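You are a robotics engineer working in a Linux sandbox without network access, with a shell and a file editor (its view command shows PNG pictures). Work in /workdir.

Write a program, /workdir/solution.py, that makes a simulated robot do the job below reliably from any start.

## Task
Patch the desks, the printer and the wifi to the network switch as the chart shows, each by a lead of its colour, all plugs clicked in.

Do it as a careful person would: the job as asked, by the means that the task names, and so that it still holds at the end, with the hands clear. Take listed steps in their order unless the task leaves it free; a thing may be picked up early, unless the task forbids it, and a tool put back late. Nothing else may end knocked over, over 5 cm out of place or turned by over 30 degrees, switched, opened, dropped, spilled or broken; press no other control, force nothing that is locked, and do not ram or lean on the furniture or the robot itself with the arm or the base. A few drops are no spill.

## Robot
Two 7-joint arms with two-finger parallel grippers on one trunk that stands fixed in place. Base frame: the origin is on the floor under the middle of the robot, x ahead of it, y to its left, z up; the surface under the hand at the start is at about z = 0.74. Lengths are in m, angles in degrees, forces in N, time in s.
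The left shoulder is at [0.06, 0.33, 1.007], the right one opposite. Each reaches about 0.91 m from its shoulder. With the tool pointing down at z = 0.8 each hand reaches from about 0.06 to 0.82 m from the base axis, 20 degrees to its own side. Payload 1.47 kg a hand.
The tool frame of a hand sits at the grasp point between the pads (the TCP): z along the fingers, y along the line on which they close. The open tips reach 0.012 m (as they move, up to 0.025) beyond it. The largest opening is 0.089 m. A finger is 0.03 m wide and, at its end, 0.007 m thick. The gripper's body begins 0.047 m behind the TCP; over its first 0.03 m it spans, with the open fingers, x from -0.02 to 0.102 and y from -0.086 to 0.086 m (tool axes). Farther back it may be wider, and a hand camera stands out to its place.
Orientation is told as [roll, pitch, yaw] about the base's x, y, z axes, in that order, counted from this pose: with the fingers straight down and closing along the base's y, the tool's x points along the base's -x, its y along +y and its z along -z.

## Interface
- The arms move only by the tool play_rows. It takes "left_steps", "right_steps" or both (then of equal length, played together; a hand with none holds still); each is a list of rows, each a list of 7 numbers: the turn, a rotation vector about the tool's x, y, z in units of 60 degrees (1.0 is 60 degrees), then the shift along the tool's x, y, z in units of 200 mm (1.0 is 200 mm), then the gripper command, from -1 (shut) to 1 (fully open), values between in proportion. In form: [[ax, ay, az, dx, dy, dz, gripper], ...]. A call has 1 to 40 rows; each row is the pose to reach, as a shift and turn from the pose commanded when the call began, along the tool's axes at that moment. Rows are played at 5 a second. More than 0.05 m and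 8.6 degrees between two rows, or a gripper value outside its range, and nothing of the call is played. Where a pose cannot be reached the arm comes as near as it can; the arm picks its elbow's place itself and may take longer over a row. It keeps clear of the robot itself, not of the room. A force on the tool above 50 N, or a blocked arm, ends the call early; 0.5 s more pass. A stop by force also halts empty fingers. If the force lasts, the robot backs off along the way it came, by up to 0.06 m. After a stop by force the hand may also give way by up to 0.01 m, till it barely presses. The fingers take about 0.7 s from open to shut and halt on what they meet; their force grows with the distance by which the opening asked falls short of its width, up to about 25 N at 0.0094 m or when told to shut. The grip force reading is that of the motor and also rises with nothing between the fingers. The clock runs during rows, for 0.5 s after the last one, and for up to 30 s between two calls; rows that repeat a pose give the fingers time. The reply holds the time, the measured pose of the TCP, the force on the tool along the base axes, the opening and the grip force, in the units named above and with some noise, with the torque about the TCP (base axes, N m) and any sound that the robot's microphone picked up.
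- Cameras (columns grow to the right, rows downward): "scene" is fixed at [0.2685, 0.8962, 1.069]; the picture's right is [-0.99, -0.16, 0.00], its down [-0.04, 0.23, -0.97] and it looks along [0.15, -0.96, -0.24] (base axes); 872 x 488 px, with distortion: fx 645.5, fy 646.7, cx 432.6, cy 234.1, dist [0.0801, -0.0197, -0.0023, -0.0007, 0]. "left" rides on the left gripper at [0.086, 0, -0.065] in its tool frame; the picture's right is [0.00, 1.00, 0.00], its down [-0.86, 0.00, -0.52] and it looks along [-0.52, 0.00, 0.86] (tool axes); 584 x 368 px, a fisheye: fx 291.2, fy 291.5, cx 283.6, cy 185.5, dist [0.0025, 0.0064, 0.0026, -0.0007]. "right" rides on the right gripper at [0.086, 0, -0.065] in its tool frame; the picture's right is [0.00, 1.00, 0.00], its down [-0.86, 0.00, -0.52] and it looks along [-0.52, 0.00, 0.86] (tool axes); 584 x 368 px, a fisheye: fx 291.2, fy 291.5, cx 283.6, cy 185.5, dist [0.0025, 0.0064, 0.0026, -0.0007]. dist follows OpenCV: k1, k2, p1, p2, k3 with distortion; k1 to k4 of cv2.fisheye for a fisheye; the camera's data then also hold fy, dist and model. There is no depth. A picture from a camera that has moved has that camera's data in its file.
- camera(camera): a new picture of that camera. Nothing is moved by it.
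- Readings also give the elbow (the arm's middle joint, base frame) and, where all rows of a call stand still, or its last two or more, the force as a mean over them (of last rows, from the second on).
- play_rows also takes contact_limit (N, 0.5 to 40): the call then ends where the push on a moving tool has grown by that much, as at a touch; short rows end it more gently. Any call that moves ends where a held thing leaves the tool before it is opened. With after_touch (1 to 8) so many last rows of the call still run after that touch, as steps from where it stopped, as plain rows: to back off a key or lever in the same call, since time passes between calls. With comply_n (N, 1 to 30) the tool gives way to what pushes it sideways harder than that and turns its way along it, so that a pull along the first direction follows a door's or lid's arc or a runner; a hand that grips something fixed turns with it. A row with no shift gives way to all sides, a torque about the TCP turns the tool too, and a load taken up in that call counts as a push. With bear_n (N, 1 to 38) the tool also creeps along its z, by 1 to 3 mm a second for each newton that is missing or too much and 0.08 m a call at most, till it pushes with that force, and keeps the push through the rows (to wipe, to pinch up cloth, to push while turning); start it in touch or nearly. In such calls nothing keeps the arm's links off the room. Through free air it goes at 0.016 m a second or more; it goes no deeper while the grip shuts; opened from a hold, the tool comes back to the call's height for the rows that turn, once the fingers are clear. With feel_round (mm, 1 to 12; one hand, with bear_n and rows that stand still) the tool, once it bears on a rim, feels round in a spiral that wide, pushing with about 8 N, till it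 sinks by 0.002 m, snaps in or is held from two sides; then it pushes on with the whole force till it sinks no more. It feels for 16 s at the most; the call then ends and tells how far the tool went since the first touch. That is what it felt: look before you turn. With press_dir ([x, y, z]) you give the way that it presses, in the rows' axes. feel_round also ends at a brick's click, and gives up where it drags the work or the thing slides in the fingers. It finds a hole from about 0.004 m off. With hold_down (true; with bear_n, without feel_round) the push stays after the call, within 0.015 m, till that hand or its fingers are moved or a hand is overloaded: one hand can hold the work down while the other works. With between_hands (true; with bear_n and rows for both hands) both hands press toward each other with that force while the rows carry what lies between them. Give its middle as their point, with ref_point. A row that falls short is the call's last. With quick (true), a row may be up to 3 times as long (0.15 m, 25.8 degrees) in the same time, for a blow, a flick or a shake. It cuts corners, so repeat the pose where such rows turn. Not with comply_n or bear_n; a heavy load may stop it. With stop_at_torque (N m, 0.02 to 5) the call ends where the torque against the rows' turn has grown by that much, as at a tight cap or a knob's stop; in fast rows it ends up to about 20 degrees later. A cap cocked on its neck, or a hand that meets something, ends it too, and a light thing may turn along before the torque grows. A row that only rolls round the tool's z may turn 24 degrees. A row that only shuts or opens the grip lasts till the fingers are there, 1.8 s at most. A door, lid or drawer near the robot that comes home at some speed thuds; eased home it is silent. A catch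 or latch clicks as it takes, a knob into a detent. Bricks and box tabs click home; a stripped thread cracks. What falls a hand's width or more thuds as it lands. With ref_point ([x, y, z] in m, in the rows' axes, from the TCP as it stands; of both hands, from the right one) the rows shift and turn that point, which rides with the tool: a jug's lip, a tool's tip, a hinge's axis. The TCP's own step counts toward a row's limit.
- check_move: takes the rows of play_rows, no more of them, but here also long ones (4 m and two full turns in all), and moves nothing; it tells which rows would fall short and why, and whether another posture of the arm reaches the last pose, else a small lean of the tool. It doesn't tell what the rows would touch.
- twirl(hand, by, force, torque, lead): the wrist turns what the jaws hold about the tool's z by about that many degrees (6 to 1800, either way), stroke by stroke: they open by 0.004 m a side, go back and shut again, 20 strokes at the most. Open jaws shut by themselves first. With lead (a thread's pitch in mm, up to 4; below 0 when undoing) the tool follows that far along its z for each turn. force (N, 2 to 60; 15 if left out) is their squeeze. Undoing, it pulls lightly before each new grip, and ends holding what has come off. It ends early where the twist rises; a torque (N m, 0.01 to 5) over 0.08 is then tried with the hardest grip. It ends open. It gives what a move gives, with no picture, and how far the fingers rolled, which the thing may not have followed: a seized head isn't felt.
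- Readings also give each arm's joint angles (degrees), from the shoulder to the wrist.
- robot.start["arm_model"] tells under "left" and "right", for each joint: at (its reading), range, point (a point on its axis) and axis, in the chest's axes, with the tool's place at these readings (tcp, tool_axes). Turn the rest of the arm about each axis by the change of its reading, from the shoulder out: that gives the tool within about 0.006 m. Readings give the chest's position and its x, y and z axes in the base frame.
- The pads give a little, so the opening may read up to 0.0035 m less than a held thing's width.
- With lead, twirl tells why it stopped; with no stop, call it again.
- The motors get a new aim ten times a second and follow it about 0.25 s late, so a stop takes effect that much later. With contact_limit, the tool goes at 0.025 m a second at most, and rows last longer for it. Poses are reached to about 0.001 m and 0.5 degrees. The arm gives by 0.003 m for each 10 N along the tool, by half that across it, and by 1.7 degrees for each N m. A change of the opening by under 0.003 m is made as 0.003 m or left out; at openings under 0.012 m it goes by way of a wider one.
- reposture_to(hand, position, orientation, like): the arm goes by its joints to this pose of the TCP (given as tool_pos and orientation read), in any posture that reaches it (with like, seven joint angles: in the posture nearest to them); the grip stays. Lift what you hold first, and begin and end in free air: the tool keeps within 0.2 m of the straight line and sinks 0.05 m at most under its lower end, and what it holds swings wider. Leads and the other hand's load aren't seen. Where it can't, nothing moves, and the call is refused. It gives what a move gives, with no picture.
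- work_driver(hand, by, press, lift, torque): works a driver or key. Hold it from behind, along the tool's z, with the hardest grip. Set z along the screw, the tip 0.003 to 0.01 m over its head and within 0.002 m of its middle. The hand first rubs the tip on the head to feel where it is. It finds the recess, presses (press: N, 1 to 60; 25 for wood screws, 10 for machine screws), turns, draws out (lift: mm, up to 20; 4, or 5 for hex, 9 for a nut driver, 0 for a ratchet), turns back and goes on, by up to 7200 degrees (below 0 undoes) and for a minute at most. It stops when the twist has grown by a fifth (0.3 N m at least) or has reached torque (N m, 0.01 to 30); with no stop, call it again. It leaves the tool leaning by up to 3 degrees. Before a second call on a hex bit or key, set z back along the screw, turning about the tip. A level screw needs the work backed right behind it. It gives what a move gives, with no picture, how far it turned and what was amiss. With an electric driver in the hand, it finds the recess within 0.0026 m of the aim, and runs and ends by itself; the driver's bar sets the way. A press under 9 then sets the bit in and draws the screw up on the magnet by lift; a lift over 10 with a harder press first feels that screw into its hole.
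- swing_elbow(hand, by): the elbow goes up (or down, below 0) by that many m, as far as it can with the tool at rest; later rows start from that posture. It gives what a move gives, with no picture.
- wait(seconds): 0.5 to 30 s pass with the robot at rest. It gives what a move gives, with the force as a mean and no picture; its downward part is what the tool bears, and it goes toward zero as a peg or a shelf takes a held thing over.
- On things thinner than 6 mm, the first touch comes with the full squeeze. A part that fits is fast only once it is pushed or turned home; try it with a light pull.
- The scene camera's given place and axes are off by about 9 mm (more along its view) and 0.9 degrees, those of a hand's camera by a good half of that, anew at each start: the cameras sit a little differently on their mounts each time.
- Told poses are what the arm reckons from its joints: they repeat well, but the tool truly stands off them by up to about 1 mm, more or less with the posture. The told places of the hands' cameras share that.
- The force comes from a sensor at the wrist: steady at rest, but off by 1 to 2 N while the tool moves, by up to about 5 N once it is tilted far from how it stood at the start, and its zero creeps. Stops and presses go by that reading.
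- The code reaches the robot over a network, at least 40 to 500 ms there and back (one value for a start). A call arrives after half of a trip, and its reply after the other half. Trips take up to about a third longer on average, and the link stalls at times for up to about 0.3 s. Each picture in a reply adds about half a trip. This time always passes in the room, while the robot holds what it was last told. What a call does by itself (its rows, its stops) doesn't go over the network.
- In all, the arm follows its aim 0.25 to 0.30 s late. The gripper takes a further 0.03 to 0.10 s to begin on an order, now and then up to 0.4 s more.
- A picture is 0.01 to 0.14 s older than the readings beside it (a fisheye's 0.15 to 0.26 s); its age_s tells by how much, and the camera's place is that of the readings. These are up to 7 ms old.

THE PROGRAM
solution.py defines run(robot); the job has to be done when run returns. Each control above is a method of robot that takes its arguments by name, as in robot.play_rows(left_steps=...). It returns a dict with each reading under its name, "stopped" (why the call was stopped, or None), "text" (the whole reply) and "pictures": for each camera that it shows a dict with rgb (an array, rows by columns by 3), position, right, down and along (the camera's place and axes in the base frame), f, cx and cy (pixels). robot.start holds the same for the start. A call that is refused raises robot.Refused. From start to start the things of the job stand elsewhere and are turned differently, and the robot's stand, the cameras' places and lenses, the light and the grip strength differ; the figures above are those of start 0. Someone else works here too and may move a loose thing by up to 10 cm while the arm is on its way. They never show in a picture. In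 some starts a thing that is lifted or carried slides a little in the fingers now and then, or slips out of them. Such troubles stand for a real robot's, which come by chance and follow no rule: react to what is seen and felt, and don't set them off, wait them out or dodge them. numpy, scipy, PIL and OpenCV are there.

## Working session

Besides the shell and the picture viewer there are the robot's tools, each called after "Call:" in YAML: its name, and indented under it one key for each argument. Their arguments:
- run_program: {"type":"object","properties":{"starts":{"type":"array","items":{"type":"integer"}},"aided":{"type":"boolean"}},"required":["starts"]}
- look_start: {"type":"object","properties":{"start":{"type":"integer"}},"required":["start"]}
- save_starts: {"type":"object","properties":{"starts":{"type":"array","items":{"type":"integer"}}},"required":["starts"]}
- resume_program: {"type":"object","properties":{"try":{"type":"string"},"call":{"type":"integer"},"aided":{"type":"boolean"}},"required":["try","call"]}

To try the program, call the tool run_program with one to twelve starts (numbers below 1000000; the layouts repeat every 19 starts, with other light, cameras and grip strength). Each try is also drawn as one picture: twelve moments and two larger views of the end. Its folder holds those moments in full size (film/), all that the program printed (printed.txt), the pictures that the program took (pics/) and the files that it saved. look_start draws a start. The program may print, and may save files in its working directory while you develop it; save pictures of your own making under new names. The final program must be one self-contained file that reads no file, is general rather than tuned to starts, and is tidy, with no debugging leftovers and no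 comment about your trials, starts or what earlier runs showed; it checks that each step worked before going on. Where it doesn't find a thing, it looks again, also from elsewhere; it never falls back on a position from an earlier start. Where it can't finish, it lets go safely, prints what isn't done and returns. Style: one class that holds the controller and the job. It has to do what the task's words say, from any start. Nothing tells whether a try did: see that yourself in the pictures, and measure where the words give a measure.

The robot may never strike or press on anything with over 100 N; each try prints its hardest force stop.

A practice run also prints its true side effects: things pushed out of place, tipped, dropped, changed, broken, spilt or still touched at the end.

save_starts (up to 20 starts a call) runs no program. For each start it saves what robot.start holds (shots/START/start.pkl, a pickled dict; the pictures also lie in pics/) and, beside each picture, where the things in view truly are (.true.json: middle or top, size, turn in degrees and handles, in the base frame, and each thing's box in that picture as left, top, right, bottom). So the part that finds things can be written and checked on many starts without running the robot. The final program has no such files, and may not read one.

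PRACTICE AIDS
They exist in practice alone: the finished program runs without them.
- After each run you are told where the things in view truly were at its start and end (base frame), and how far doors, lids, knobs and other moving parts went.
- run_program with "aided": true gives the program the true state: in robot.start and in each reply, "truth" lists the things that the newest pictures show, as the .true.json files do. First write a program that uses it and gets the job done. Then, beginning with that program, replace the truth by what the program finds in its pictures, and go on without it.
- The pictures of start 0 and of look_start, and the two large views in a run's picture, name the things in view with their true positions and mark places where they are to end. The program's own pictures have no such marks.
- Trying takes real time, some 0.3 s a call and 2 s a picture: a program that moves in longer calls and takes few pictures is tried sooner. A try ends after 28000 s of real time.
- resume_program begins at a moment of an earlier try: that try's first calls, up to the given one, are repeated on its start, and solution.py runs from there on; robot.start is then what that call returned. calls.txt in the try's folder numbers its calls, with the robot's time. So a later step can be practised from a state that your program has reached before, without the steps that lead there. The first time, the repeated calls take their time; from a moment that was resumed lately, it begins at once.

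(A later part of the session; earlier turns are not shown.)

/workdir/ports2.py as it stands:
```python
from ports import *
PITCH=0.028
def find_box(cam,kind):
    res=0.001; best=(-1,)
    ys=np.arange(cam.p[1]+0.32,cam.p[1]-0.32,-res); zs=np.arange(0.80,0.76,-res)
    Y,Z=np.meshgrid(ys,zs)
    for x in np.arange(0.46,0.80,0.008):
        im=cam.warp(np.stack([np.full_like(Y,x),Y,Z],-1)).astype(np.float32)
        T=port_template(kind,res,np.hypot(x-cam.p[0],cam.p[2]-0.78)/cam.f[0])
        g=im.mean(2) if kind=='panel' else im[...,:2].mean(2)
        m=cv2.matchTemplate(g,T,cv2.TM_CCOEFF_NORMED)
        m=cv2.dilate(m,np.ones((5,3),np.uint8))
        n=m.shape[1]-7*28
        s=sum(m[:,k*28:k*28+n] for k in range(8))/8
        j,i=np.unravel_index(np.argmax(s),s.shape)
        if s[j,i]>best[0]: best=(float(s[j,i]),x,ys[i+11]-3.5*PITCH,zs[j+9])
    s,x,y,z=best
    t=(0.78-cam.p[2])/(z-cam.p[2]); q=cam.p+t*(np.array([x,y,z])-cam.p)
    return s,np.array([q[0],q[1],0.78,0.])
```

```bash
cd /workdir; cat src/b_chart.py; cat src/c_leads.py
```

```text
# ---------------------------------------------------------------- colours and the chart

def colour_masks(rgb, white):
    """For each pixel, how fully it has each of the leads' colours."""
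    red, green, blue = np.moveaxis(cv2.GaussianBlur(rgb, (0, 0), 0.6) / white.astype(np.float32), -1, 0)
    most, least = np.maximum(np.maximum(red, green), blue), np.minimum(np.minimum(red, green), blue)
    hue = np.degrees(np.arctan2(0.866 * (green - blue), red - 0.5 * (green + blue)))
    nearest = np.abs(wrap(hue[..., None] - np.array([218, 135, 46, 0], np.float32))).argmin(-1)
    share = (most - least) / (most + 0.25) / np.array([0.56, 0.46, 0.72, 0.64], np.float32)[nearest]
    return np.eye(len(COLOURS), dtype=np.float32)[nearest] * np.clip(share * 2.5 - 0.8, 0, 1)[..., None]


def glyph(patch):
    """Dark print on a light ground, centred and scaled so that prints can be compared."""
    ground, ink = np.percentile(patch, 75), np.percentile(patch, 1)
    dark = np.clip((ground - patch) / max(ground - ink, 1.0), 0, 1).astype(np.float32)
    moments = cv2.moments(np.clip(dark - 0.35, 0, 1))
    mass = moments["m00"] + 1e-6
    scale = np.sqrt((moments["mu20"] + moments["mu02"]) / mass + 1e-6) / 14
    placing = np.array([[scale, 0, moments["m10"] / mass - 32 * scale], [0, scale, moments["m01"] / mass - 32 * scale]])
    dark = cv2.warpAffine(dark, placing, (64, 64), flags=cv2.INTER_LINEAR | cv2.WARP_INVERSE_MAP)
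    dark = cv2.GaussianBlur(dark, (0, 0), 1.0) - cv2.GaussianBlur(dark, (0, 0), 5.0)
    return dark.ravel() / (np.linalg.norm(dark) + 1e-6)


def port_labels(view, box, kind):
    """The label over each port of a box."""
    right, down = np.arange(-0.0137, 0.0138, 0.0003)[None], np.arange(-0.031, -0.013, 0.0003)[:, None]
    sign = 1 if kind == "panel" else -1
    return np.array([glyph(sign * brightness(view, port_place(box, port, right, down))) for port in range(PORTS)])


def read_chart(view, middle, labels):
    """Match the chart's rows to the boxes' labels.

    Gives the worst match and, for each row, the colour and the port on each box.
    """
    y, z = np.meshgrid(0.3 - 0.001 * np.arange(600), 0.5 - 0.001 * np.arange(420))
    sheet = lookup(view.rgb, project(view, middle + np.stack([0.145 + 0.13 * z, y, z], -1)))
    shades = sheet[..., :2].mean(-1)
    masks = colour_masks(sheet, np.median(sheet[shades > np.percentile(shades, 60)], axis=0))
    bars = []
    for colour in range(len(COLOURS)):
        solid = cv2.morphologyEx(np.uint8(masks[..., colour] > 0.4), cv2.MORPH_CLOSE, np.ones((1, 121), np.uint8))
        _, _, sizes, centres = cv2.connectedComponentsWithStats(cv2.morphologyEx(solid, cv2.MORPH_OPEN, np.ones((7, 7), np.uint8)))
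        bars += [(*centre, size[2], colour) for size, centre in zip(sizes[1:], centres[1:]) if size[2] > 100 and size[3] < 40]
    if len(bars) != PORTS:
        return 0.0, []
    pitch = np.ptp([bar[1] for bar in bars]) / (PORTS - 1)
    worst, ports = 1.0, {}
    for kind, place, half in (("panel", -0.79, 0.26), ("switch", 0.79, 0.1)):
        prints = np.array([glyph(cv2.getRectSubPix(shades, (round(2 * half * width), round(0.88 * pitch)), (x + place * width, row)))
                           for x, row, width, _ in bars])
        likeness = prints @ labels[kind].T
        rows, ports[kind] = linear_sum_assignment(-likeness)
        worst = min(worst, likeness[rows, ports[kind]].min())
    return worst, [SimpleNamespace(colour=bar[3], ports={kind: int(ports[kind][k]) for kind in ports})
                   for k, bar in enumerate(bars)]


# ---------------------------------------------------------------- leads

def outline_mask(view, corners, margin):
    """The pixels covered by the convex body with these corners."""
    edges = [np.linspace(a, b, 7) for a, b in itertools.combinations(corners, 2)]
    hull = cv2.convexHull(np.int32(project(view, np.concatenate(edges))))
    mask = cv2.fillConvexPoly(np.zeros(view.rgb.shape[:2], np.uint8), hull, 1)
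    return cv2.dilate(mask, np.ones((2 * margin + 1,) * 2, np.uint8))


def add_layers(view, boxes, middle, tool, opening):
    """Note in a view the leads' colours, what is not hidden, and where the boxes are."""
    position, axes = tool
    tip = 0.012 + (TIP_LENGTH - 0.012) * np.sqrt(max(1 - (opening / FULL_OPENING) ** 2, 0))
    rows, columns = np.indices(view.rgb.shape[:2])
    seen = np.hypot(columns - view.middle[0], rows - view.middle[1]) < 0.95 * view.focal[0]
    for side in (1, -1):
        finger = lattice([-0.016, 0.016], side * (opening / 2 + np.array([0, 0.012])), [tip, -0.05])
        link = lattice([-0.016, 0.016], side * (opening / 2 + np.array([0, 0.05])), [tip - 0.045, -0.06])
        for part in (finger, link):
            seen &= outline_mask(view, position + part @ axes.T, 6) == 0
    boxed = sum(outline_mask(view, box[:3] + lattice([0, BOX_SIZE[0]], [-BOX_SIZE[1] / 2, BOX_SIZE[1] / 2],
                                                      [-PORT_HEIGHT, BOX_SIZE[2] - PORT_HEIGHT]), 1) for box in boxes.values()) > 0
    bench = project(view, middle + lattice(np.arange(-0.33, 0, 0.005), np.arange(-0.42, 0.42, 0.005), [0.0]))
    table = lookup(view.rgb, bench[lookup(np.float32(seen), bench) > 0.9])
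    greyness = table.min(1) / (table.max(1) + 1)
    white = np.median(table[greyness > 0.85 * np.percentile(greyness, 75)], axis=0)
    view.layers = np.dstack([colour_masks(view.rgb, white), seen, boxed]).astype(np.float32)
    view.face_x = middle[0]
    return view


def colours_at(view, points):
    """The leads' colours that a view shows at points, and whether it can see these."""
    layers = lookup(view.layers, project(view, points))
    return layers[..., :4], (layers[..., 4] > 0.99) & ((points[..., 0] < view.face_x) | (layers[..., 5] < 0.01))


def carve(views, points):
    """How surely each colour of lead is at the points: no view may show bare ground there."""
    flat = points.reshape(-1, 3)
    filled, count = np.ones(len(flat), np.float32), np.zeros(len(flat), np.float32)
    total = np.zeros((len(flat), len(COLOURS)), np.float32)
    for view in views:
        sight = flat - view.centre
        live = np.flatnonzero((filled > 0.05) & (np.hypot(sight[:, 0], sight[:, 1]) < -1.3 * sight[:, 2]))
        if len(live):
            colours, seen = colours_at(view, flat[live])
            live, colours = live[seen], colours[seen]
            filled[live] = np.minimum(filled[live], colours.sum(-1))
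            total[live] += colours
            count[live] += 1
    shares = total / (total.sum(-1, keepdims=True) + 1e-6)
    return (shares * (filled * (count >= 2))[:, None]).reshape(points.shape[:-1] + (len(COLOURS),))


def make_map(views, low, high, cell):
    """The leads in a block of space over the table, as a grid of x, y, height and colour."""
    axes = [np.arange(low[0], high[0], cell), np.arange(low[1], high[1], cell), TABLE_Z + np.arange(0.0025, 0.052, 0.004)]
    points = lattice(*axes).reshape(*map(len, axes), 3)
    return SimpleNamespace(low=np.array(low[:2]), cell=cell, heights=axes[2], grid=carve(views, points))


def map_values(bench, plan, points):
    """A plan of the bench, read at points of the base frame."""
    return lookup(plan, ((points[..., :2] - bench.low) / bench.cell)[..., ::-1])


def plug_axes(poses):
    """A plug's forward, left and up; a pose is its body's middle and its roll, pitch and heading."""
    return Rotation.from_euler("xyz", poses[..., 3:], degrees=True).as_matrix()


def plug_scores(views, colour, poses):
    """How well plugs at these poses fill a colour's outlines in the views, up to 1."""
    spots, runs = [], []
    for run, count in enumerate((6, 4, 2)):
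        for signs in itertools.product((-1, 1), repeat=2):
            spots += [np.insert(np.array(signs, float), run, along) for along in np.linspace(-0.75, 0.75, count)]
            runs += [np.eye(3)[run]] * count
    spots, runs = np.array(spots), np.array(runs)
    outward = spots * (1 - runs)
    bands = np.resize([0.002, 0.0008], len(spots))[:, None]
    core = np.vstack([lattice([-0.008, 0, 0.008], [-0.003, 0.003], [0.0]), lattice([-0.018, -0.022, -0.026], [0.0], [0.0]),
                      lattice([0.019, 0.022], [-0.003, 0.003], [0.0])])
    core_weights = np.repeat([1 / 6, 1 / 3, -1 / 4], [6, 3, 4])
    axes, centres = plug_axes(poses), poses[:, None, :3]
    total, weight = 0.0, 0.0
    for view in views:
        camera = (view.centre - centres) @ axes
        on_outline = (outward * camera > BODY / 2).sum(-1) == 1
        normal = np.cross(runs, camera)
        normal *= (np.sign((normal * outward).sum(-1)) / (np.linalg.norm(normal, axis=-1) + 1e-9))[..., None]
        local = np.concatenate([spots * BODY / 2 - bands * normal, spots * BODY / 2 + bands * normal,
                                np.broadcast_to(core, (len(poses), *core.shape))], axis=1)
        colours, seen = colours_at(view, centres + local @ axes.transpose(0, 2, 1))
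        inside, outside, middle = np.split(colours[..., colour], [len(spots), 2 * len(spots)], axis=1)
        contrast = ((inside - outside) * on_outline).sum(1) / np.maximum(on_outline.sum(1), 1)
        usable = seen.all(1) * (0.01 / np.sum((view.centre - centres[:, 0]) ** 2, axis=1)) ** 2
        total, weight = total + usable * (0.6 * contrast + 0.2 * middle @ core_weights), weight + usable
    return total / (weight + 1e-9)


def fit_plug(views, colour, pose, spread, rounds=6, tries=120):
    """Refine a plug's pose by drawing poses around the best ones; gives the pose and its score."""
    draw = np.random.default_rng(0)
    for _ in range(rounds):
        poses = pose + spread * draw.standard_normal((tries, 6))
        poses[0] = pose
        axes = plug_axes(poses)
        poses[:, 2] = np.maximum(poses[:, 2], TABLE_Z - 0.0005 + np.abs(axes[:, 2]) @ BODY / 2)
        best = poses[np.argsort(-plug_scores(views, colour, poses))[:tries // 8]]
        pose, spread = best.mean(0), 0.35 * spread + 0.75 * best.std(0)
    return pose, plug_scores(views, colour, pose[None])[0]


def find_plugs(views, bench, colour, count):
    """The likeliest loose plugs of a colour on the bench, at most so many."""
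    offsets = lattice(*[bench.cell * np.arange(-13, 14)] * 2)
    headings = np.arange(-180, 180, 15)
    layers = [1, 3, 5, 7]
    matches = []
    for heading in headings:
        along, across = offsets @ direction(heading)[:2], np.abs(offsets @ direction(heading + 90)[:2])
        parts = (((np.abs(along) < 0.012) & (across < 0.0065), 1.0), ((along < -0.012) & (along > -0.026) & (across < 0.0025), 0.2),
                 ((along > 0.016) & (along < 0.026) & (across < 0.0065), -0.4), ((np.abs(along) < 0.022) & (np.abs(across - 0.011) < 0.002), -0.3))
        kernel = sum(weight * part / part.sum() for part, weight in parts).reshape(27, 27).astype(np.float32)
        matches.append(cv2.filter2D(np.ascontiguousarray(bench.grid[:, :, layers, colour]), -1, kernel))
    matches = np.array(matches)
    best = matches.max((0, 3))
    plugs = []
    for _ in range(count + 3):
        i, j = np.unravel_index(best.argmax(), best.shape)
        if best[i, j] < 0.4:
            break
        cv2.circle(best, (int(j), int(i)), round(0.012 / bench.cell), 0, -1)
        turn, layer = np.unravel_index(matches[:, i, j].argmax(), (len(headings), len(layers)))
        pose = np.array([*(bench.low + bench.cell * np.array([i, j])), bench.heights[layers[layer]], 0, 0, headings[turn]])
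        near = sorted(views, key=lambda view: np.linalg.norm(view.centre - pose[:3]))[:4]
        pose, score = fit_plug(near, colour, pose, np.array([0.002, 0.002, 0.003, 12, 5, 7]), rounds=5, tries=80)
        plugs.append(SimpleNamespace(colour=colour, pose=pose, score=score))
    kept = []
    for plug in sorted(plugs, key=lambda plug: -plug.score):
        if plug.score > 0.3 and all(np.linalg.norm(plug.pose[:3] - other.pose[:3]) > 0.012 for other in kept):
            kept.append(plug)
    return kept[:count]
```

```bash
cd /workdir; cat lib1.py; cat e4.py; cat e6.py
```

```text
import numpy as np, time, pickle, os, sys
from scipy.spatial.transform import Rotation as Rot
R0=np.diag([-1.,1.,-1.])
def Rof(o): return Rot.from_euler('xyz',o,degrees=True).as_matrix()@R0
def wrap(a): return (a+180)%360-180
HANDS=('left','right')
class Ctl:
    def __init__(s,robot):
        s.r=robot; s.last=robot.start; s.log=[]; s.t0=time.time()
        s.p={h:np.array(s.last[h+'_tool_pos']) for h in HANDS}
        s.R={h:Rof(s.last[h+'_orientation']) for h in HANDS}
        s.w={h:0.089 for h in HANDS}; s.heard=''
    def meas(s,h): return np.array(s.last[h+'_tool_pos']),Rof(s.last[h+'_orientation'])
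    def F(s,h): return np.array(s.last[h+'_ft_force'])
    def path(s,h,wps,step):
        out=[]; p,R=s.p[h],s.R[h]
        for q,o in wps:
            q=p if q is None else np.array(q,float); Q=R if o is None else (Rof(o) if np.ndim(o)==1 else o)
            rv=Rot.from_matrix(R.T@Q).as_rotvec()
            n=int(max(1,np.ceil(np.linalg.norm(q-p)/step),np.ceil(np.degrees(np.linalg.norm(rv))/8.4)))
            out+=[(p+(q-p)*k/n,R@Rot.from_rotvec(rv*k/n).as_matrix()) for k in range(1,n+1)]; p,R=q,Q
        return out
    def row(s,h,p,R):
        return [float(x) for x in [*(Rot.from_matrix(s.R[h].T@R).as_rotvec(degrees=True)/60),*(s.R[h].T@(p-s.p[h])/0.2),np.clip(s.w[h]/0.089*2-1,-1,1)]]
    def play(s,paths,hold=0,tag=None,**kw):
        n=max(len(v) for v in paths.values())+hold
        paths={h:v+[v[-1]]*(n-len(v)) for h,v in paths.items()}
        for k in range(0,n,40):
            L=s.last=s.r.play_rows(**{h+'_steps':[s.row(h,*q) for q in v[k:k+40]] for h,v in paths.items()},**kw)
            ex=[l for l in L['text'].split('\n') if not l.startswith(('left_','right_','chest','clock','left joints','right joints','truth'))]
            s.heard=' '.join(l for l in ex if 'heard' in l)
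            for h,v in paths.items():
                p0=s.p[h]; s.p[h],s.R[h]=v[k:k+40][-1]
                if L['stopped'] or 'bear_n' in kw:
                    d=s.p[h]-p0; m=s.meas(h)[0]
                    if 'bear_n' in kw: s.p[h]=m
                    elif len(v)>0 and 'as much as was asked' in L['stopped']: d/=np.linalg.norm(d); s.p[h]=p0+d*(d@(m-p0))
                    else: s.p[h],s.R[h]=s.meas(h)
                if tag or ex or np.linalg.norm(s.meas(h)[0]-s.p[h])>0.003:
                    print(f"  {tag} {h} t={L['clock']} r={time.time()-s.t0:.0f} cmd={np.round(s.p[h],4)} pos={L[h+'_tool_pos']} o={L[h+'_orientation']} F={L[h+'_ft_force']} T={L[h+'_wrist_torque']} w={L[h+'_opening']} ff={L[h+'_finger_force']} {[e[:200] for e in ex if 'as much as' not in e]}",'STOP' if L['stopped'] else '')
            if L['stopped']: break
        return L
    def go(s,h,*wps,w=None,step=0.045,**kw):
        if w is not None: s.w[h]=w
        return s.play({h:s.path(h,wps or [(None,None)],step)},**kw)
    def go2(s,tg,step=0.045,**kw): return s.play({h:s.path(h,v,step) for h,v in tg.items()},**kw)
    def shot(s,c,tag=''):
        L=s.r.camera(camera=c)
        s.log.append(dict(tag=tag,cam=c,truth=L.get('truth'),pic=L['pictures'][c],state={k:v for k,v in s.last.items() if k not in('pictures','truth')}))
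        return L
    def save(s,name='log.pkl'): pickle.dump(s.log,open(name,'wb'))
import sys; sys.path.insert(0,'/workdir')
from ports2 import *
def go2(c,tg,hold=1,step=0.045):
    n=1
    for h,(p,o) in tg.items():
        n=max(n,np.ceil(np.linalg.norm(np.array(p)-c.p[h])/step),np.ceil(np.degrees(Rot.from_matrix(c.R[h].T@Rof(o)).magnitude())/8))
    kw={}
    for h,(p,o) in tg.items():
        r=c.rows(h,np.array(p),Rof(o),c.g[h],int(n)); kw[h+'_steps']=[[float(x) for x in q] for q in r+[r[-1]]*hold]
    c.last=c.r.play_rows(**kw)
    for h,(p,o) in tg.items():
        c.p[h],c.R[h]=np.array(p,float),Rof(o)
        m,R=c.meas(h); e=np.linalg.norm(m-p); a=np.degrees(Rot.from_matrix(R.T@Rof(o)).magnitude())
        if e>0.003 or a>1.5: print('OFF',h,np.round(p,3),o,round(e,4),round(a,1),[l for l in c.last['text'].split('\n') if not l.startswith(('left_','right_','chest','clock'))])
CAM=np.array([0.0855,0,-0.0657])
def aim(target,dist,o,up=8):
    R=Rof(o); a=np.radians(31-up); d=R@np.array([-np.sin(a),0,np.cos(a)])
    return np.array(target)-dist*d-R@CAM,o
def run(robot):
    sys.stdout=open('out.txt','w',buffering=1)
    t0=time.time()
    c=Ctl(robot); c.g={'left':1.,'right':1.}
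    go2(c,{'left':([0.42,0.2,0.94],[0,-30,0]),'right':([0.42,-0.12,0.94],[0,-30,0])})
    box={}
    for h,k in(('left','panel'),('right','switch')):
        s,box[h]=find_box(Cam(c.shot(h,'find')['pictures'][h]),k); print(k,s,box[h])
    for dist,o in[(0.20,(0,-30,0)),(0.19,(0,-25,22)),(0.19,(0,-25,-15)),(0.19,(0,-5,0))]:
        go2(c,{h:aim(box[h][:3],dist,(o[0],o[1],o[2]*(1 if h=='right' else 1))) for h in box})
        for h in box: c.shot(h,'cal')
    X=box['left'][0]; Y=(box['left'][1]+box['right'][1])/2
    for yl,yr in((0.33,-0.08),(0.12,-0.27)):
        go2(c,{'left':([X-0.22,Y+yl,0.995],(0,8,0)),'right':([X-0.22,Y+yr,0.995],(0,8,0))})
        for h in box: c.shot(h,'top')
    go2(c,{'left':([X-0.10,Y,1.07],(0,-45,0)),'right':([X-0.22,Y-0.29,1.05],(0,8,0))})
    c.shot('left','chart')
    c.save()
    print('clock',c.last['clock'],'real',time.time()-t0)

    c.go('left',[X-0.22,Y+0.3,0.95],[0,0,0])
def run(robot):
    sys.stdout=open('out.txt','w',buffering=1)
    S=int(os.getcwd().split('start')[-1])%19
    cal=pickle.load(open('/workdir/data/cal.pkl','rb'))[S]
    X=round((cal['left'][6]-0.0485)/0.05)*0.05+0.0485; YP=round((cal['left'][7]-0.035)/0.05)*0.05+0.035; YM=YP-0.135
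    print(X,YP)
    c=Ctl(robot)
    side={'left':1,'right':-1}
    home={h:([X-0.24,YM+side[h]*0.26,0.99],[0,8,0]) for h in HANDS}
    def survey(tag):
        c.w={h:0.089 for h in HANDS}
        c.go2({h:[([X-0.22,YM+side[h]*0.14,0.995],[0,8,0])] for h in HANDS},hold=1)
        for h in HANDS: c.shot(h,tag)
        c.go2({h:[home[h]] for h in HANDS})
        T=c.shot('scene',tag)['truth']; T=T['things'] if isinstance(T,dict) else T
        leads=[]
        for t in T:
            if 'lead' in t['name']: leads.append([t])
            elif 'plug' in t['name'] and leads: leads[-1].append(t)
        c.save()
        return leads
    def reach(h,p): return np.hypot(p[0]-0.06,p[1]-0.33*side[h])<0.70
    def yawok(h,p,a): return side[h]*(a-np.degrees(np.arctan2(p[1]-0.33*side[h],p[0]-0.06)))>-30
    def heading(t,lead):
        a=wrap(t['yaw']+90); d=np.array(t['centre'][:2])-lead[0]['centre'][:2]
        return a if d@[np.cos(np.radians(a)),np.sin(np.radians(a))]>0 else wrap(a+180)
    def pick(h,t,a):
        u=np.array([np.cos(np.radians(a)),np.sin(np.radians(a)),0]); p=np.array(t['centre'])-0.008*u
        while not yawok(h,p,a): a+=side[h]*2
        print(' pick',h,t['centre'],a,'tilt',t['tilt'],t['foot_top_z'])
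        z=t['centre'][2]
        c.go(h,([p[0],p[1],0.88],[0,0,a]),([p[0],p[1],z+0.04],None),w=0.028)
        c.go(h,([p[0],p[1],z+0.018],None),step=0.004,contact_limit=3,tag='down')
        if c.last['stopped']: c.go(h,(c.p[h]+[0,0,0.002],None))
        else: c.go(h,(c.p[h]+[0,0,0.003],None))
        c.go(h,w=0.0,tag='shut')
        c.go(h,(c.p[h]+[0,0,0.07],None),tag='lift')
        return c.last[h+'_opening']>0.01
    def insert(h,y,mode):
        zc=0.78+0.0215
        c.go(h,([X-0.07,y,0.85],[0,0,0]),([X-0.040,y,zc],None),hold=1,tag='pre')
        c.shot(h,'pre')
        if mode==0:
            for d in np.r_[0.026,np.arange(0.020,-0.006,-0.003)]:
                c.go(h,([X-d,y,zc],None),hold=1,tag='push')
                if 'snap' in c.heard or abs(c.F(h)[0])>40: break
        else:
            c.go(h,([X-0.033,y,zc],None))
            c.play({h:[(c.p[h],c.R[h])]*3},bear_n=30,feel_round=4,press_dir=[-1,0,0],tag='feel')
        c.shot(h,'in')
        c.go(h,([X-0.021,y,zc],None),tag='relax')
        c.go(h,w=0.021,tag='open')
        c.go(h,(c.p[h]+[0,0,0.08],None),home[h])
    def relocate(h,t,a):
        if not pick(h,t,a): return
        c.go(h,([X-0.25,YM,0.84],[0,0,0]),([X-0.25,YM,0.79],None))
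        c.go(h,([X-0.25,YM,0.765],None),step=0.004,contact_limit=3,tag='lay')
        c.go(h,(c.p[h]+[0,0,0.002],None)); c.go(h,w=0.028); c.go(h,(c.p[h]+[0,0,0.08],None),home[h])
    jobs={0:(1,0),1:(2,4),2:(0,2),3:(5,3),4:(3,1)}
    leads=survey('s'); n=0
    for li in(0,3,4,1,2):
        if len(leads)<5 or len(leads[li])<3: print('missing',li); continue
        yp=YP+(3.5-jobs[li][0])*0.028; ys=YP-0.27+(3.5-jobs[li][1])*0.028
        k=1 if leads[li][1]['centre'][1]>leads[li][2]['centre'][1] else 2
        todo=[(k,yp),(3-k,ys)]
        if leads[li][0]['centre'][1]<YM-0.05: todo=todo[::-1]
        for k,y in todo:
            for att in range(2):
                if len(leads)<5 or len(leads[li])<3: print('missing',li); break
                t=leads[li][k]; a=heading(t,leads[li]); print('LEAD',li,k,'to',y)
                hs=sorted([h for h in HANDS if reach(h,t['centre']) and reach(h,[X-0.02,y])],key=lambda h:(not yawok(h,t['centre'],a),-side[h]*(y-YM)))
                if hs:
                    if pick(hs[0],t,a): insert(hs[0],y,n%2); n+=1
                    else: c.go(hs[0],home[hs[0]],w=0.03)
                    leads=survey('after'); break
                relocate('left' if t['centre'][1]>0 else 'right',t,a); leads=survey('reloc')
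```

```bash
cd /workdir; cat vz.py; cat t14.py; cat ls.py; cat t13.py; cat t10.py
```

```text
import pickle,time,sys,json
for f in ('a_head','b_chart','c_leads'): exec(open(f'/workdir/src/{f}.py').read())
np.set_printoptions(precision=3,suppress=True,linewidth=200)
PAL=np.array([[255,120,40],[40,200,40],[0,220,255],[40,40,255]],np.float32)
def draw(bench,plugs=(),paths=(),k=2):
    E=bench.grid.max(2); im=np.clip(E@PAL,0,255).astype(np.uint8)
    im=cv2.resize(im,None,fx=k,fy=k,interpolation=cv2.INTER_LINEAR)
    px=lambda p:np.int32(((np.asarray(p)[...,:2]-bench.low)/bench.cell+0.5)[...,::-1]*k*8)
    for p in paths: cv2.polylines(im,[px(p)],False,(255,255,255),1,cv2.LINE_AA,3)
    for p in plugs:
        A=plug_axes(p.pose); c=np.array([[-1,-1,0],[1,-1,0],[1.9,0,0],[1,1,0],[-1,1,0]])*BODY/2
        cv2.polylines(im,[px(p.pose[:3]+c@plug_axes(p.pose*[1,1,1,0,1,1]).T)],True,(255,255,255),1,cv2.LINE_AA,3)
    im=im[::-1,::-1].copy()
    for p in plugs:
        u=px(p.pose[:3])//8; cv2.putText(im,f'{p.score*100:.0f}',(int(im.shape[1]-u[0]-8),int(im.shape[0]-u[1]-26)),0,0.4,(200,200,200),1)
    return im
def tile(ims,cols,name='/workdir/tmp/a.png'):
    H=max(i.shape[0] for i in ims); W=max(i.shape[1] for i in ims)
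    ims=[np.pad(i,((0,H+2-i.shape[0]),(0,W+2-i.shape[1]),(0,0)),constant_values=90) for i in ims]
    while len(ims)%cols: ims.append(ims[0]*0)
    cv2.imwrite(name,np.vstack([np.hstack(ims[k:k+cols]) for k in range(0,len(ims),cols)]))
def mkview(e,b,m,mid):
    h=e['cam']; S=e['state']
    return add_layers(make_view(e['pic'],m[h]),b,mid,(np.array(S[h+'_tool_pos']),tool_axes(*S[h+'_orientation'])),S[h+'_opening'])
from vz import *
cal=pickle.load(open('data/cal2.pkl','rb')); ims=[]
for s in map(int,sys.argv[1:]):
    L=pickle.load(open(f'data/{s}.pkl','rb')); b,m=cal[s]; mid=np.array([b['panel'][0],(b['panel'][1]+b['switch'][1])/2,TABLE_Z])
    t=time.time(); V=[mkview(e,b,m,mid) for e in L[10:14]]; t1=time.time()
    B=make_map(V,mid+[-0.40,-0.45,0],mid+[0.1,0.45,0],0.002); t2=time.time()
    P=[p for c,n in enumerate((6,6,2,2)) for p in find_plugs(V,B,c,n)]; t3=time.time()
    T=[t for t in json.load(open(f'shots/{s}/pics/000_scene.true.json'))['things'] if 'plug' in t['name']]
    e=[]
    for t_ in T:
        p=min(P,key=lambda p:np.linalg.norm(p.pose[:3]-t_['centre'])); d=(p.pose[:3]-t_['centre'])@plug_axes(p.pose*[1,1,1,0,0,1])
        e.append([*(d*1e3),wrap(2*(p.pose[5]-t_['yaw']-90))/2])
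    e=np.array(e)
    print(s,len(P),'score',np.round([min(p.score for p in P),max(p.score for p in P)],2),'med',np.median(e,0).round(1),'max',np.abs(e).max(0).round(1),np.round([t1-t,t2-t1,t3-t2],1))
    ims.append(draw(B,P))
tile(ims[:6],2)
import sys,pickle,cv2,numpy as np
# ls.py run cols scale tag [cam] [from:to]  -> tmp/a.png
L=pickle.load(open(f'/workdir/runs/{sys.argv[1]}/log.pkl','rb')); cols=int(sys.argv[2]); sc=float(sys.argv[3]); tags=sys.argv[4].split(',')
cams=sys.argv[5].split(',') if len(sys.argv)>5 else ['left','right']
sel=[(i,e) for i,e in enumerate(L) if (e['tag'] in tags or tags==['all']) and e['cam'] in cams]
if len(sys.argv)>6: a,b=sys.argv[6].split(':'); sel=sel[int(a or 0):int(b) if b else None]
o=[]
for i,e in sel:
    im=e['pic']['rgb'][:,:,::-1]
    if e['cam']!='scene': im=im[::-1,::-1]
    im=cv2.resize(im,None,fx=sc,fy=sc,interpolation=cv2.INTER_AREA if sc<1 else cv2.INTER_CUBIC)
    cv2.putText(im,f"{i} {e['tag']} {e['cam'][0]}",(4,im.shape[0]-6),0,0.5,(0,255,255),1); o.append(im)
while len(o)%cols: o.append(o[0]*0)
cv2.imwrite('/workdir/tmp/a.png',np.vstack([np.hstack(o[k:k+cols]) for k in range(0,len(o),cols)]))
import pickle,time,sys
exec(open('src/a_head.py').read()); exec(open('src/b_chart.py').read().replace("        worst = min(","        print(kind,np.round(likeness[rows,ports[kind]],2), np.round(np.min(likeness[rows,ports[kind]]-np.sort(likeness,1)[:,-2]),2),end=' ')\n        worst = min("))
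cal=pickle.load(open('data/cal2.pkl','rb'))
for s in range(19):
    L=pickle.load(open(f'data/{s}.pkl','rb')); b,m=cal[s]; mid=np.array([b['panel'][0],(b['panel'][1]+b['switch'][1])/2,TABLE_Z])
    V=[make_view(e['pic'],m[e['cam']]) for e in L]
    lab={k:port_labels(V[i],b[k],k) for i,k in((2,'panel'),(3,'switch'))}
    w,j=read_chart(V[14],mid,lab)
    print(s,''.join(f"{COLOURS[a.colour][0]}{a.ports['panel']}{a.ports['switch']+1} " for a in j))
import pickle,time,sys
exec(open('src/a_head.py').read())
np.set_printoptions(precision=1,suppress=True,linewidth=200)
out={}
for s in range(19):
    L=pickle.load(open(f'data/{s}.pkl','rb')); t=time.time()
    V=[make_view(e['pic']) for e in L[:14]]
    for v,e in zip(V,L): v.hand=e['cam']
    f={'panel':[find_box(V[0],'panel'),find_box(V[2],'panel')],'switch':[find_box(V[1],'switch'),find_box(V[3],'switch')]}
    boxes={k:f[k][1][1] for k in f}
    b,m,ag=calibrate(V[:10],boxes,{h:np.zeros(6) for h in HANDS})
    X=round((b['panel'][0]-0.0485)/0.05)*0.05+0.0485; YP=round((b['panel'][1]-0.035)/0.05)*0.05+0.035
    print(s,np.round([a[0] for k in f for a in f[k]],2).astype(str).tolist(),(b['panel']-[X,YP,.78,0])*[1e3,1e3,1e3,1],(b['switch']-[X,YP-.27,.78,0])*[1e3,1e3,1e3,1],list(ag.values()),round(time.time()-t,1))
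    out[s]=(b,m)
pickle.dump(out,open('data/cal2.pkl','wb'))
```

```bash
cd /workdir; cat shots/0/pics/000_scene.true.json | head -c 5000; echo; ls runs/009_start0 runs/009_start0/film
```

```text
{"time_s": 0.0, "things": [{"name": "blue patch lead", "centre": [0.292, 0.064, 0.743], "corners": [[0.199, 0.065, 0.742], [0.205, 0.036, 0.742], [0.398, 0.064, 0.746], [0.39, 0.103, 0.746]], "top_z": 0.746, "box": [438, 302, 587, 321]}, {"name": "blue plug", "centre": [0.411, 0.107, 0.746], "size": [0.014, 0.012, 0.047], "yaw": -79.0, "tilt": 90, "foot_top_z": [0.74, 0.752], "box": [403, 310, 438, 322]}, {"name": "blue plug", "centre": [0.419, 0.068, 0.746], "size": [0.014, 0.012, 0.047], "yaw": -79.0, "tilt": 90, "foot_top_z": [0.74, 0.752], "box": [403, 299, 438, 310]}, {"name": "blue patch lead", "centre": [0.31, -0.146, 0.743], "corners": [[0.22, -0.146, 0.742], [0.413, -0.175, 0.746], [0.411, -0.156, 0.746], [0.222, -0.117, 0.742]], "top_z": 0.746, "box": [448, 253, 567, 274]}, {"name": "blue plug", "centre": [0.432, -0.162, 0.746], "size": [0.014, 0.012, 0.047], "yaw": -107.0, "tilt": 90, "foot_top_z": [0.74, 0.752], "box": [423, 252, 449, 262]}, {"name": "blue plug", "centre": [0.434, -0.178, 0.746], "size": [0.014, 0.012, 0.047], "yaw": -100.0, "tilt": 90, "foot_top_z": [0.74, 0.752], "box": [423, 249, 449, 256]}, {"name": "blue patch lead", "centre": [0.338, 0.355, 0.743], "corners": [[0.247, 0.345, 0.742], [0.441, 0.343, 0.746], [0.441, 0.362, 0.746], [0.247, 0.375, 0.742]], "top_z": 0.746, "box": [343, 402, 560, 448]}, {"name": "blue plug", "centre": [0.463, 0.361, 0.746], "size": [0.014, 0.012, 0.047], "yaw": -94.0, "tilt": 90, "foot_top_z": [0.74, 0.752], "box": [296, 403, 346, 424]}, {"name": "blue plug", "centre": [0.463, 0.343, 0.746], "size": [0.014, 0.012,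 0.047], "yaw": -88.0, "tilt": 90, "foot_top_z": [0.74, 0.752], "box": [302, 395, 351, 411]}, {"name": "green patch lead", "centre": [0.34, 0.0, 0.748], "corners": [[0.252, 0.035, 0.747], [0.42, -0.063, 0.747], [0.436, -0.034, 0.746], [0.272, 0.058, 0.747]], "top_z": 0.752, "box": [423, 273, 545, 310]}, {"name": "green plug", "centre": [0.457, -0.039, 0.747], "size": [0.014, 0.012, 0.047], "yaw": 77.0, "tilt": 92, "foot_top_z": [0.74, 0.753], "box": [393, 273, 423, 284]}, {"name": "green plug", "centre": [0.435, -0.078, 0.746], "size": [0.014, 0.012, 0.047], "yaw": 45.0, "tilt": 88, "foot_top_z": [0.74, 0.753], "box": [416, 265, 437, 278]}, {"name": "green patch lead", "centre": [0.399, 0.152, 0.743], "corners": [[0.31, 0.162, 0.742], [0.494, 0.102, 0.746], [0.503, 0.14, 0.746], [0.312, 0.193, 0.742]], "top_z": 0.746, "box": [347, 309, 500, 354]}, {"name": "green plug", "centre": [0.524, 0.135, 0.746], "size": [0.014, 0.012, 0.047], "yaw": -104.0, "tilt": 90, "foot_top_z": [0.74, 0.752], "box": [314, 312, 349, 326]}, {"name": "green plug", "centre": [0.514, 0.096, 0.746], "size": [0.014, 0.012, 0.047], "yaw": -104.0, "tilt": 90, "foot_top_z": [0.74, 0.752], "box": [331, 303, 364, 315]}, {"name": "green patch lead", "centre": [0.463, -0.289, 0.743], "corners": [[0.374, -0.274, 0.742], [0.554, -0.343, 0.746], [0.568, -0.306, 0.746], [0.379, -0.243, 0.742]], "top_z": 0.746, "box": [380, 227, 479, 248]}]}
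runs/009_start0:
calls.txt
film
film.png
log.pkl
out.txt
pics
printed.txt
solution.py

runs/009_start0/film:
00_0s.png
01_16s.png
02_36s.png
03_53s.png
04_69s.png
05_86s.png
06_105s.png
07_121s.png
08_147s.png
09_165s.png
10_197s.png
11_214s.png
```

```bash
cd /workdir; python3 t14.py 0 3 5 8 11 14
```

```text
0 14 score [0.42 0.75] med [-3.7  0.3  1.4 -0.3] max [ 8.  39.7  4.7 89.8] [0.2 0.5 2.9]
3 14 score [0.53 0.8 ] med [-4.6  0.4  1.5  0.4] max [ 5.8 40.8  3.3  1.4] [0.1 0.5 2.9]
5 14 score [0.54 0.75] med [-4.5 -0.6  1.4 -0.5] max [21.8 31.4  6.2  2. ] [0.1 0.5 2.9]
8 15 score [0.44 0.74] med [-3.9  0.5  1.5 -0.7] max [153.7  38.4   4.   41.3] [0.1 0.4 3. ]
11 15 score [0.41 0.78] med [-3.9  0.2  1.3  0. ] max [197.5 173.4   2.4  22.5] [0.1 0.4 2.9]
14 13 score [0.61 0.76] med [-3.7  0.5  0.8 -0.5] max [4.8 1.1 2.3 1.6] [0.1 0.4 2.8]
```

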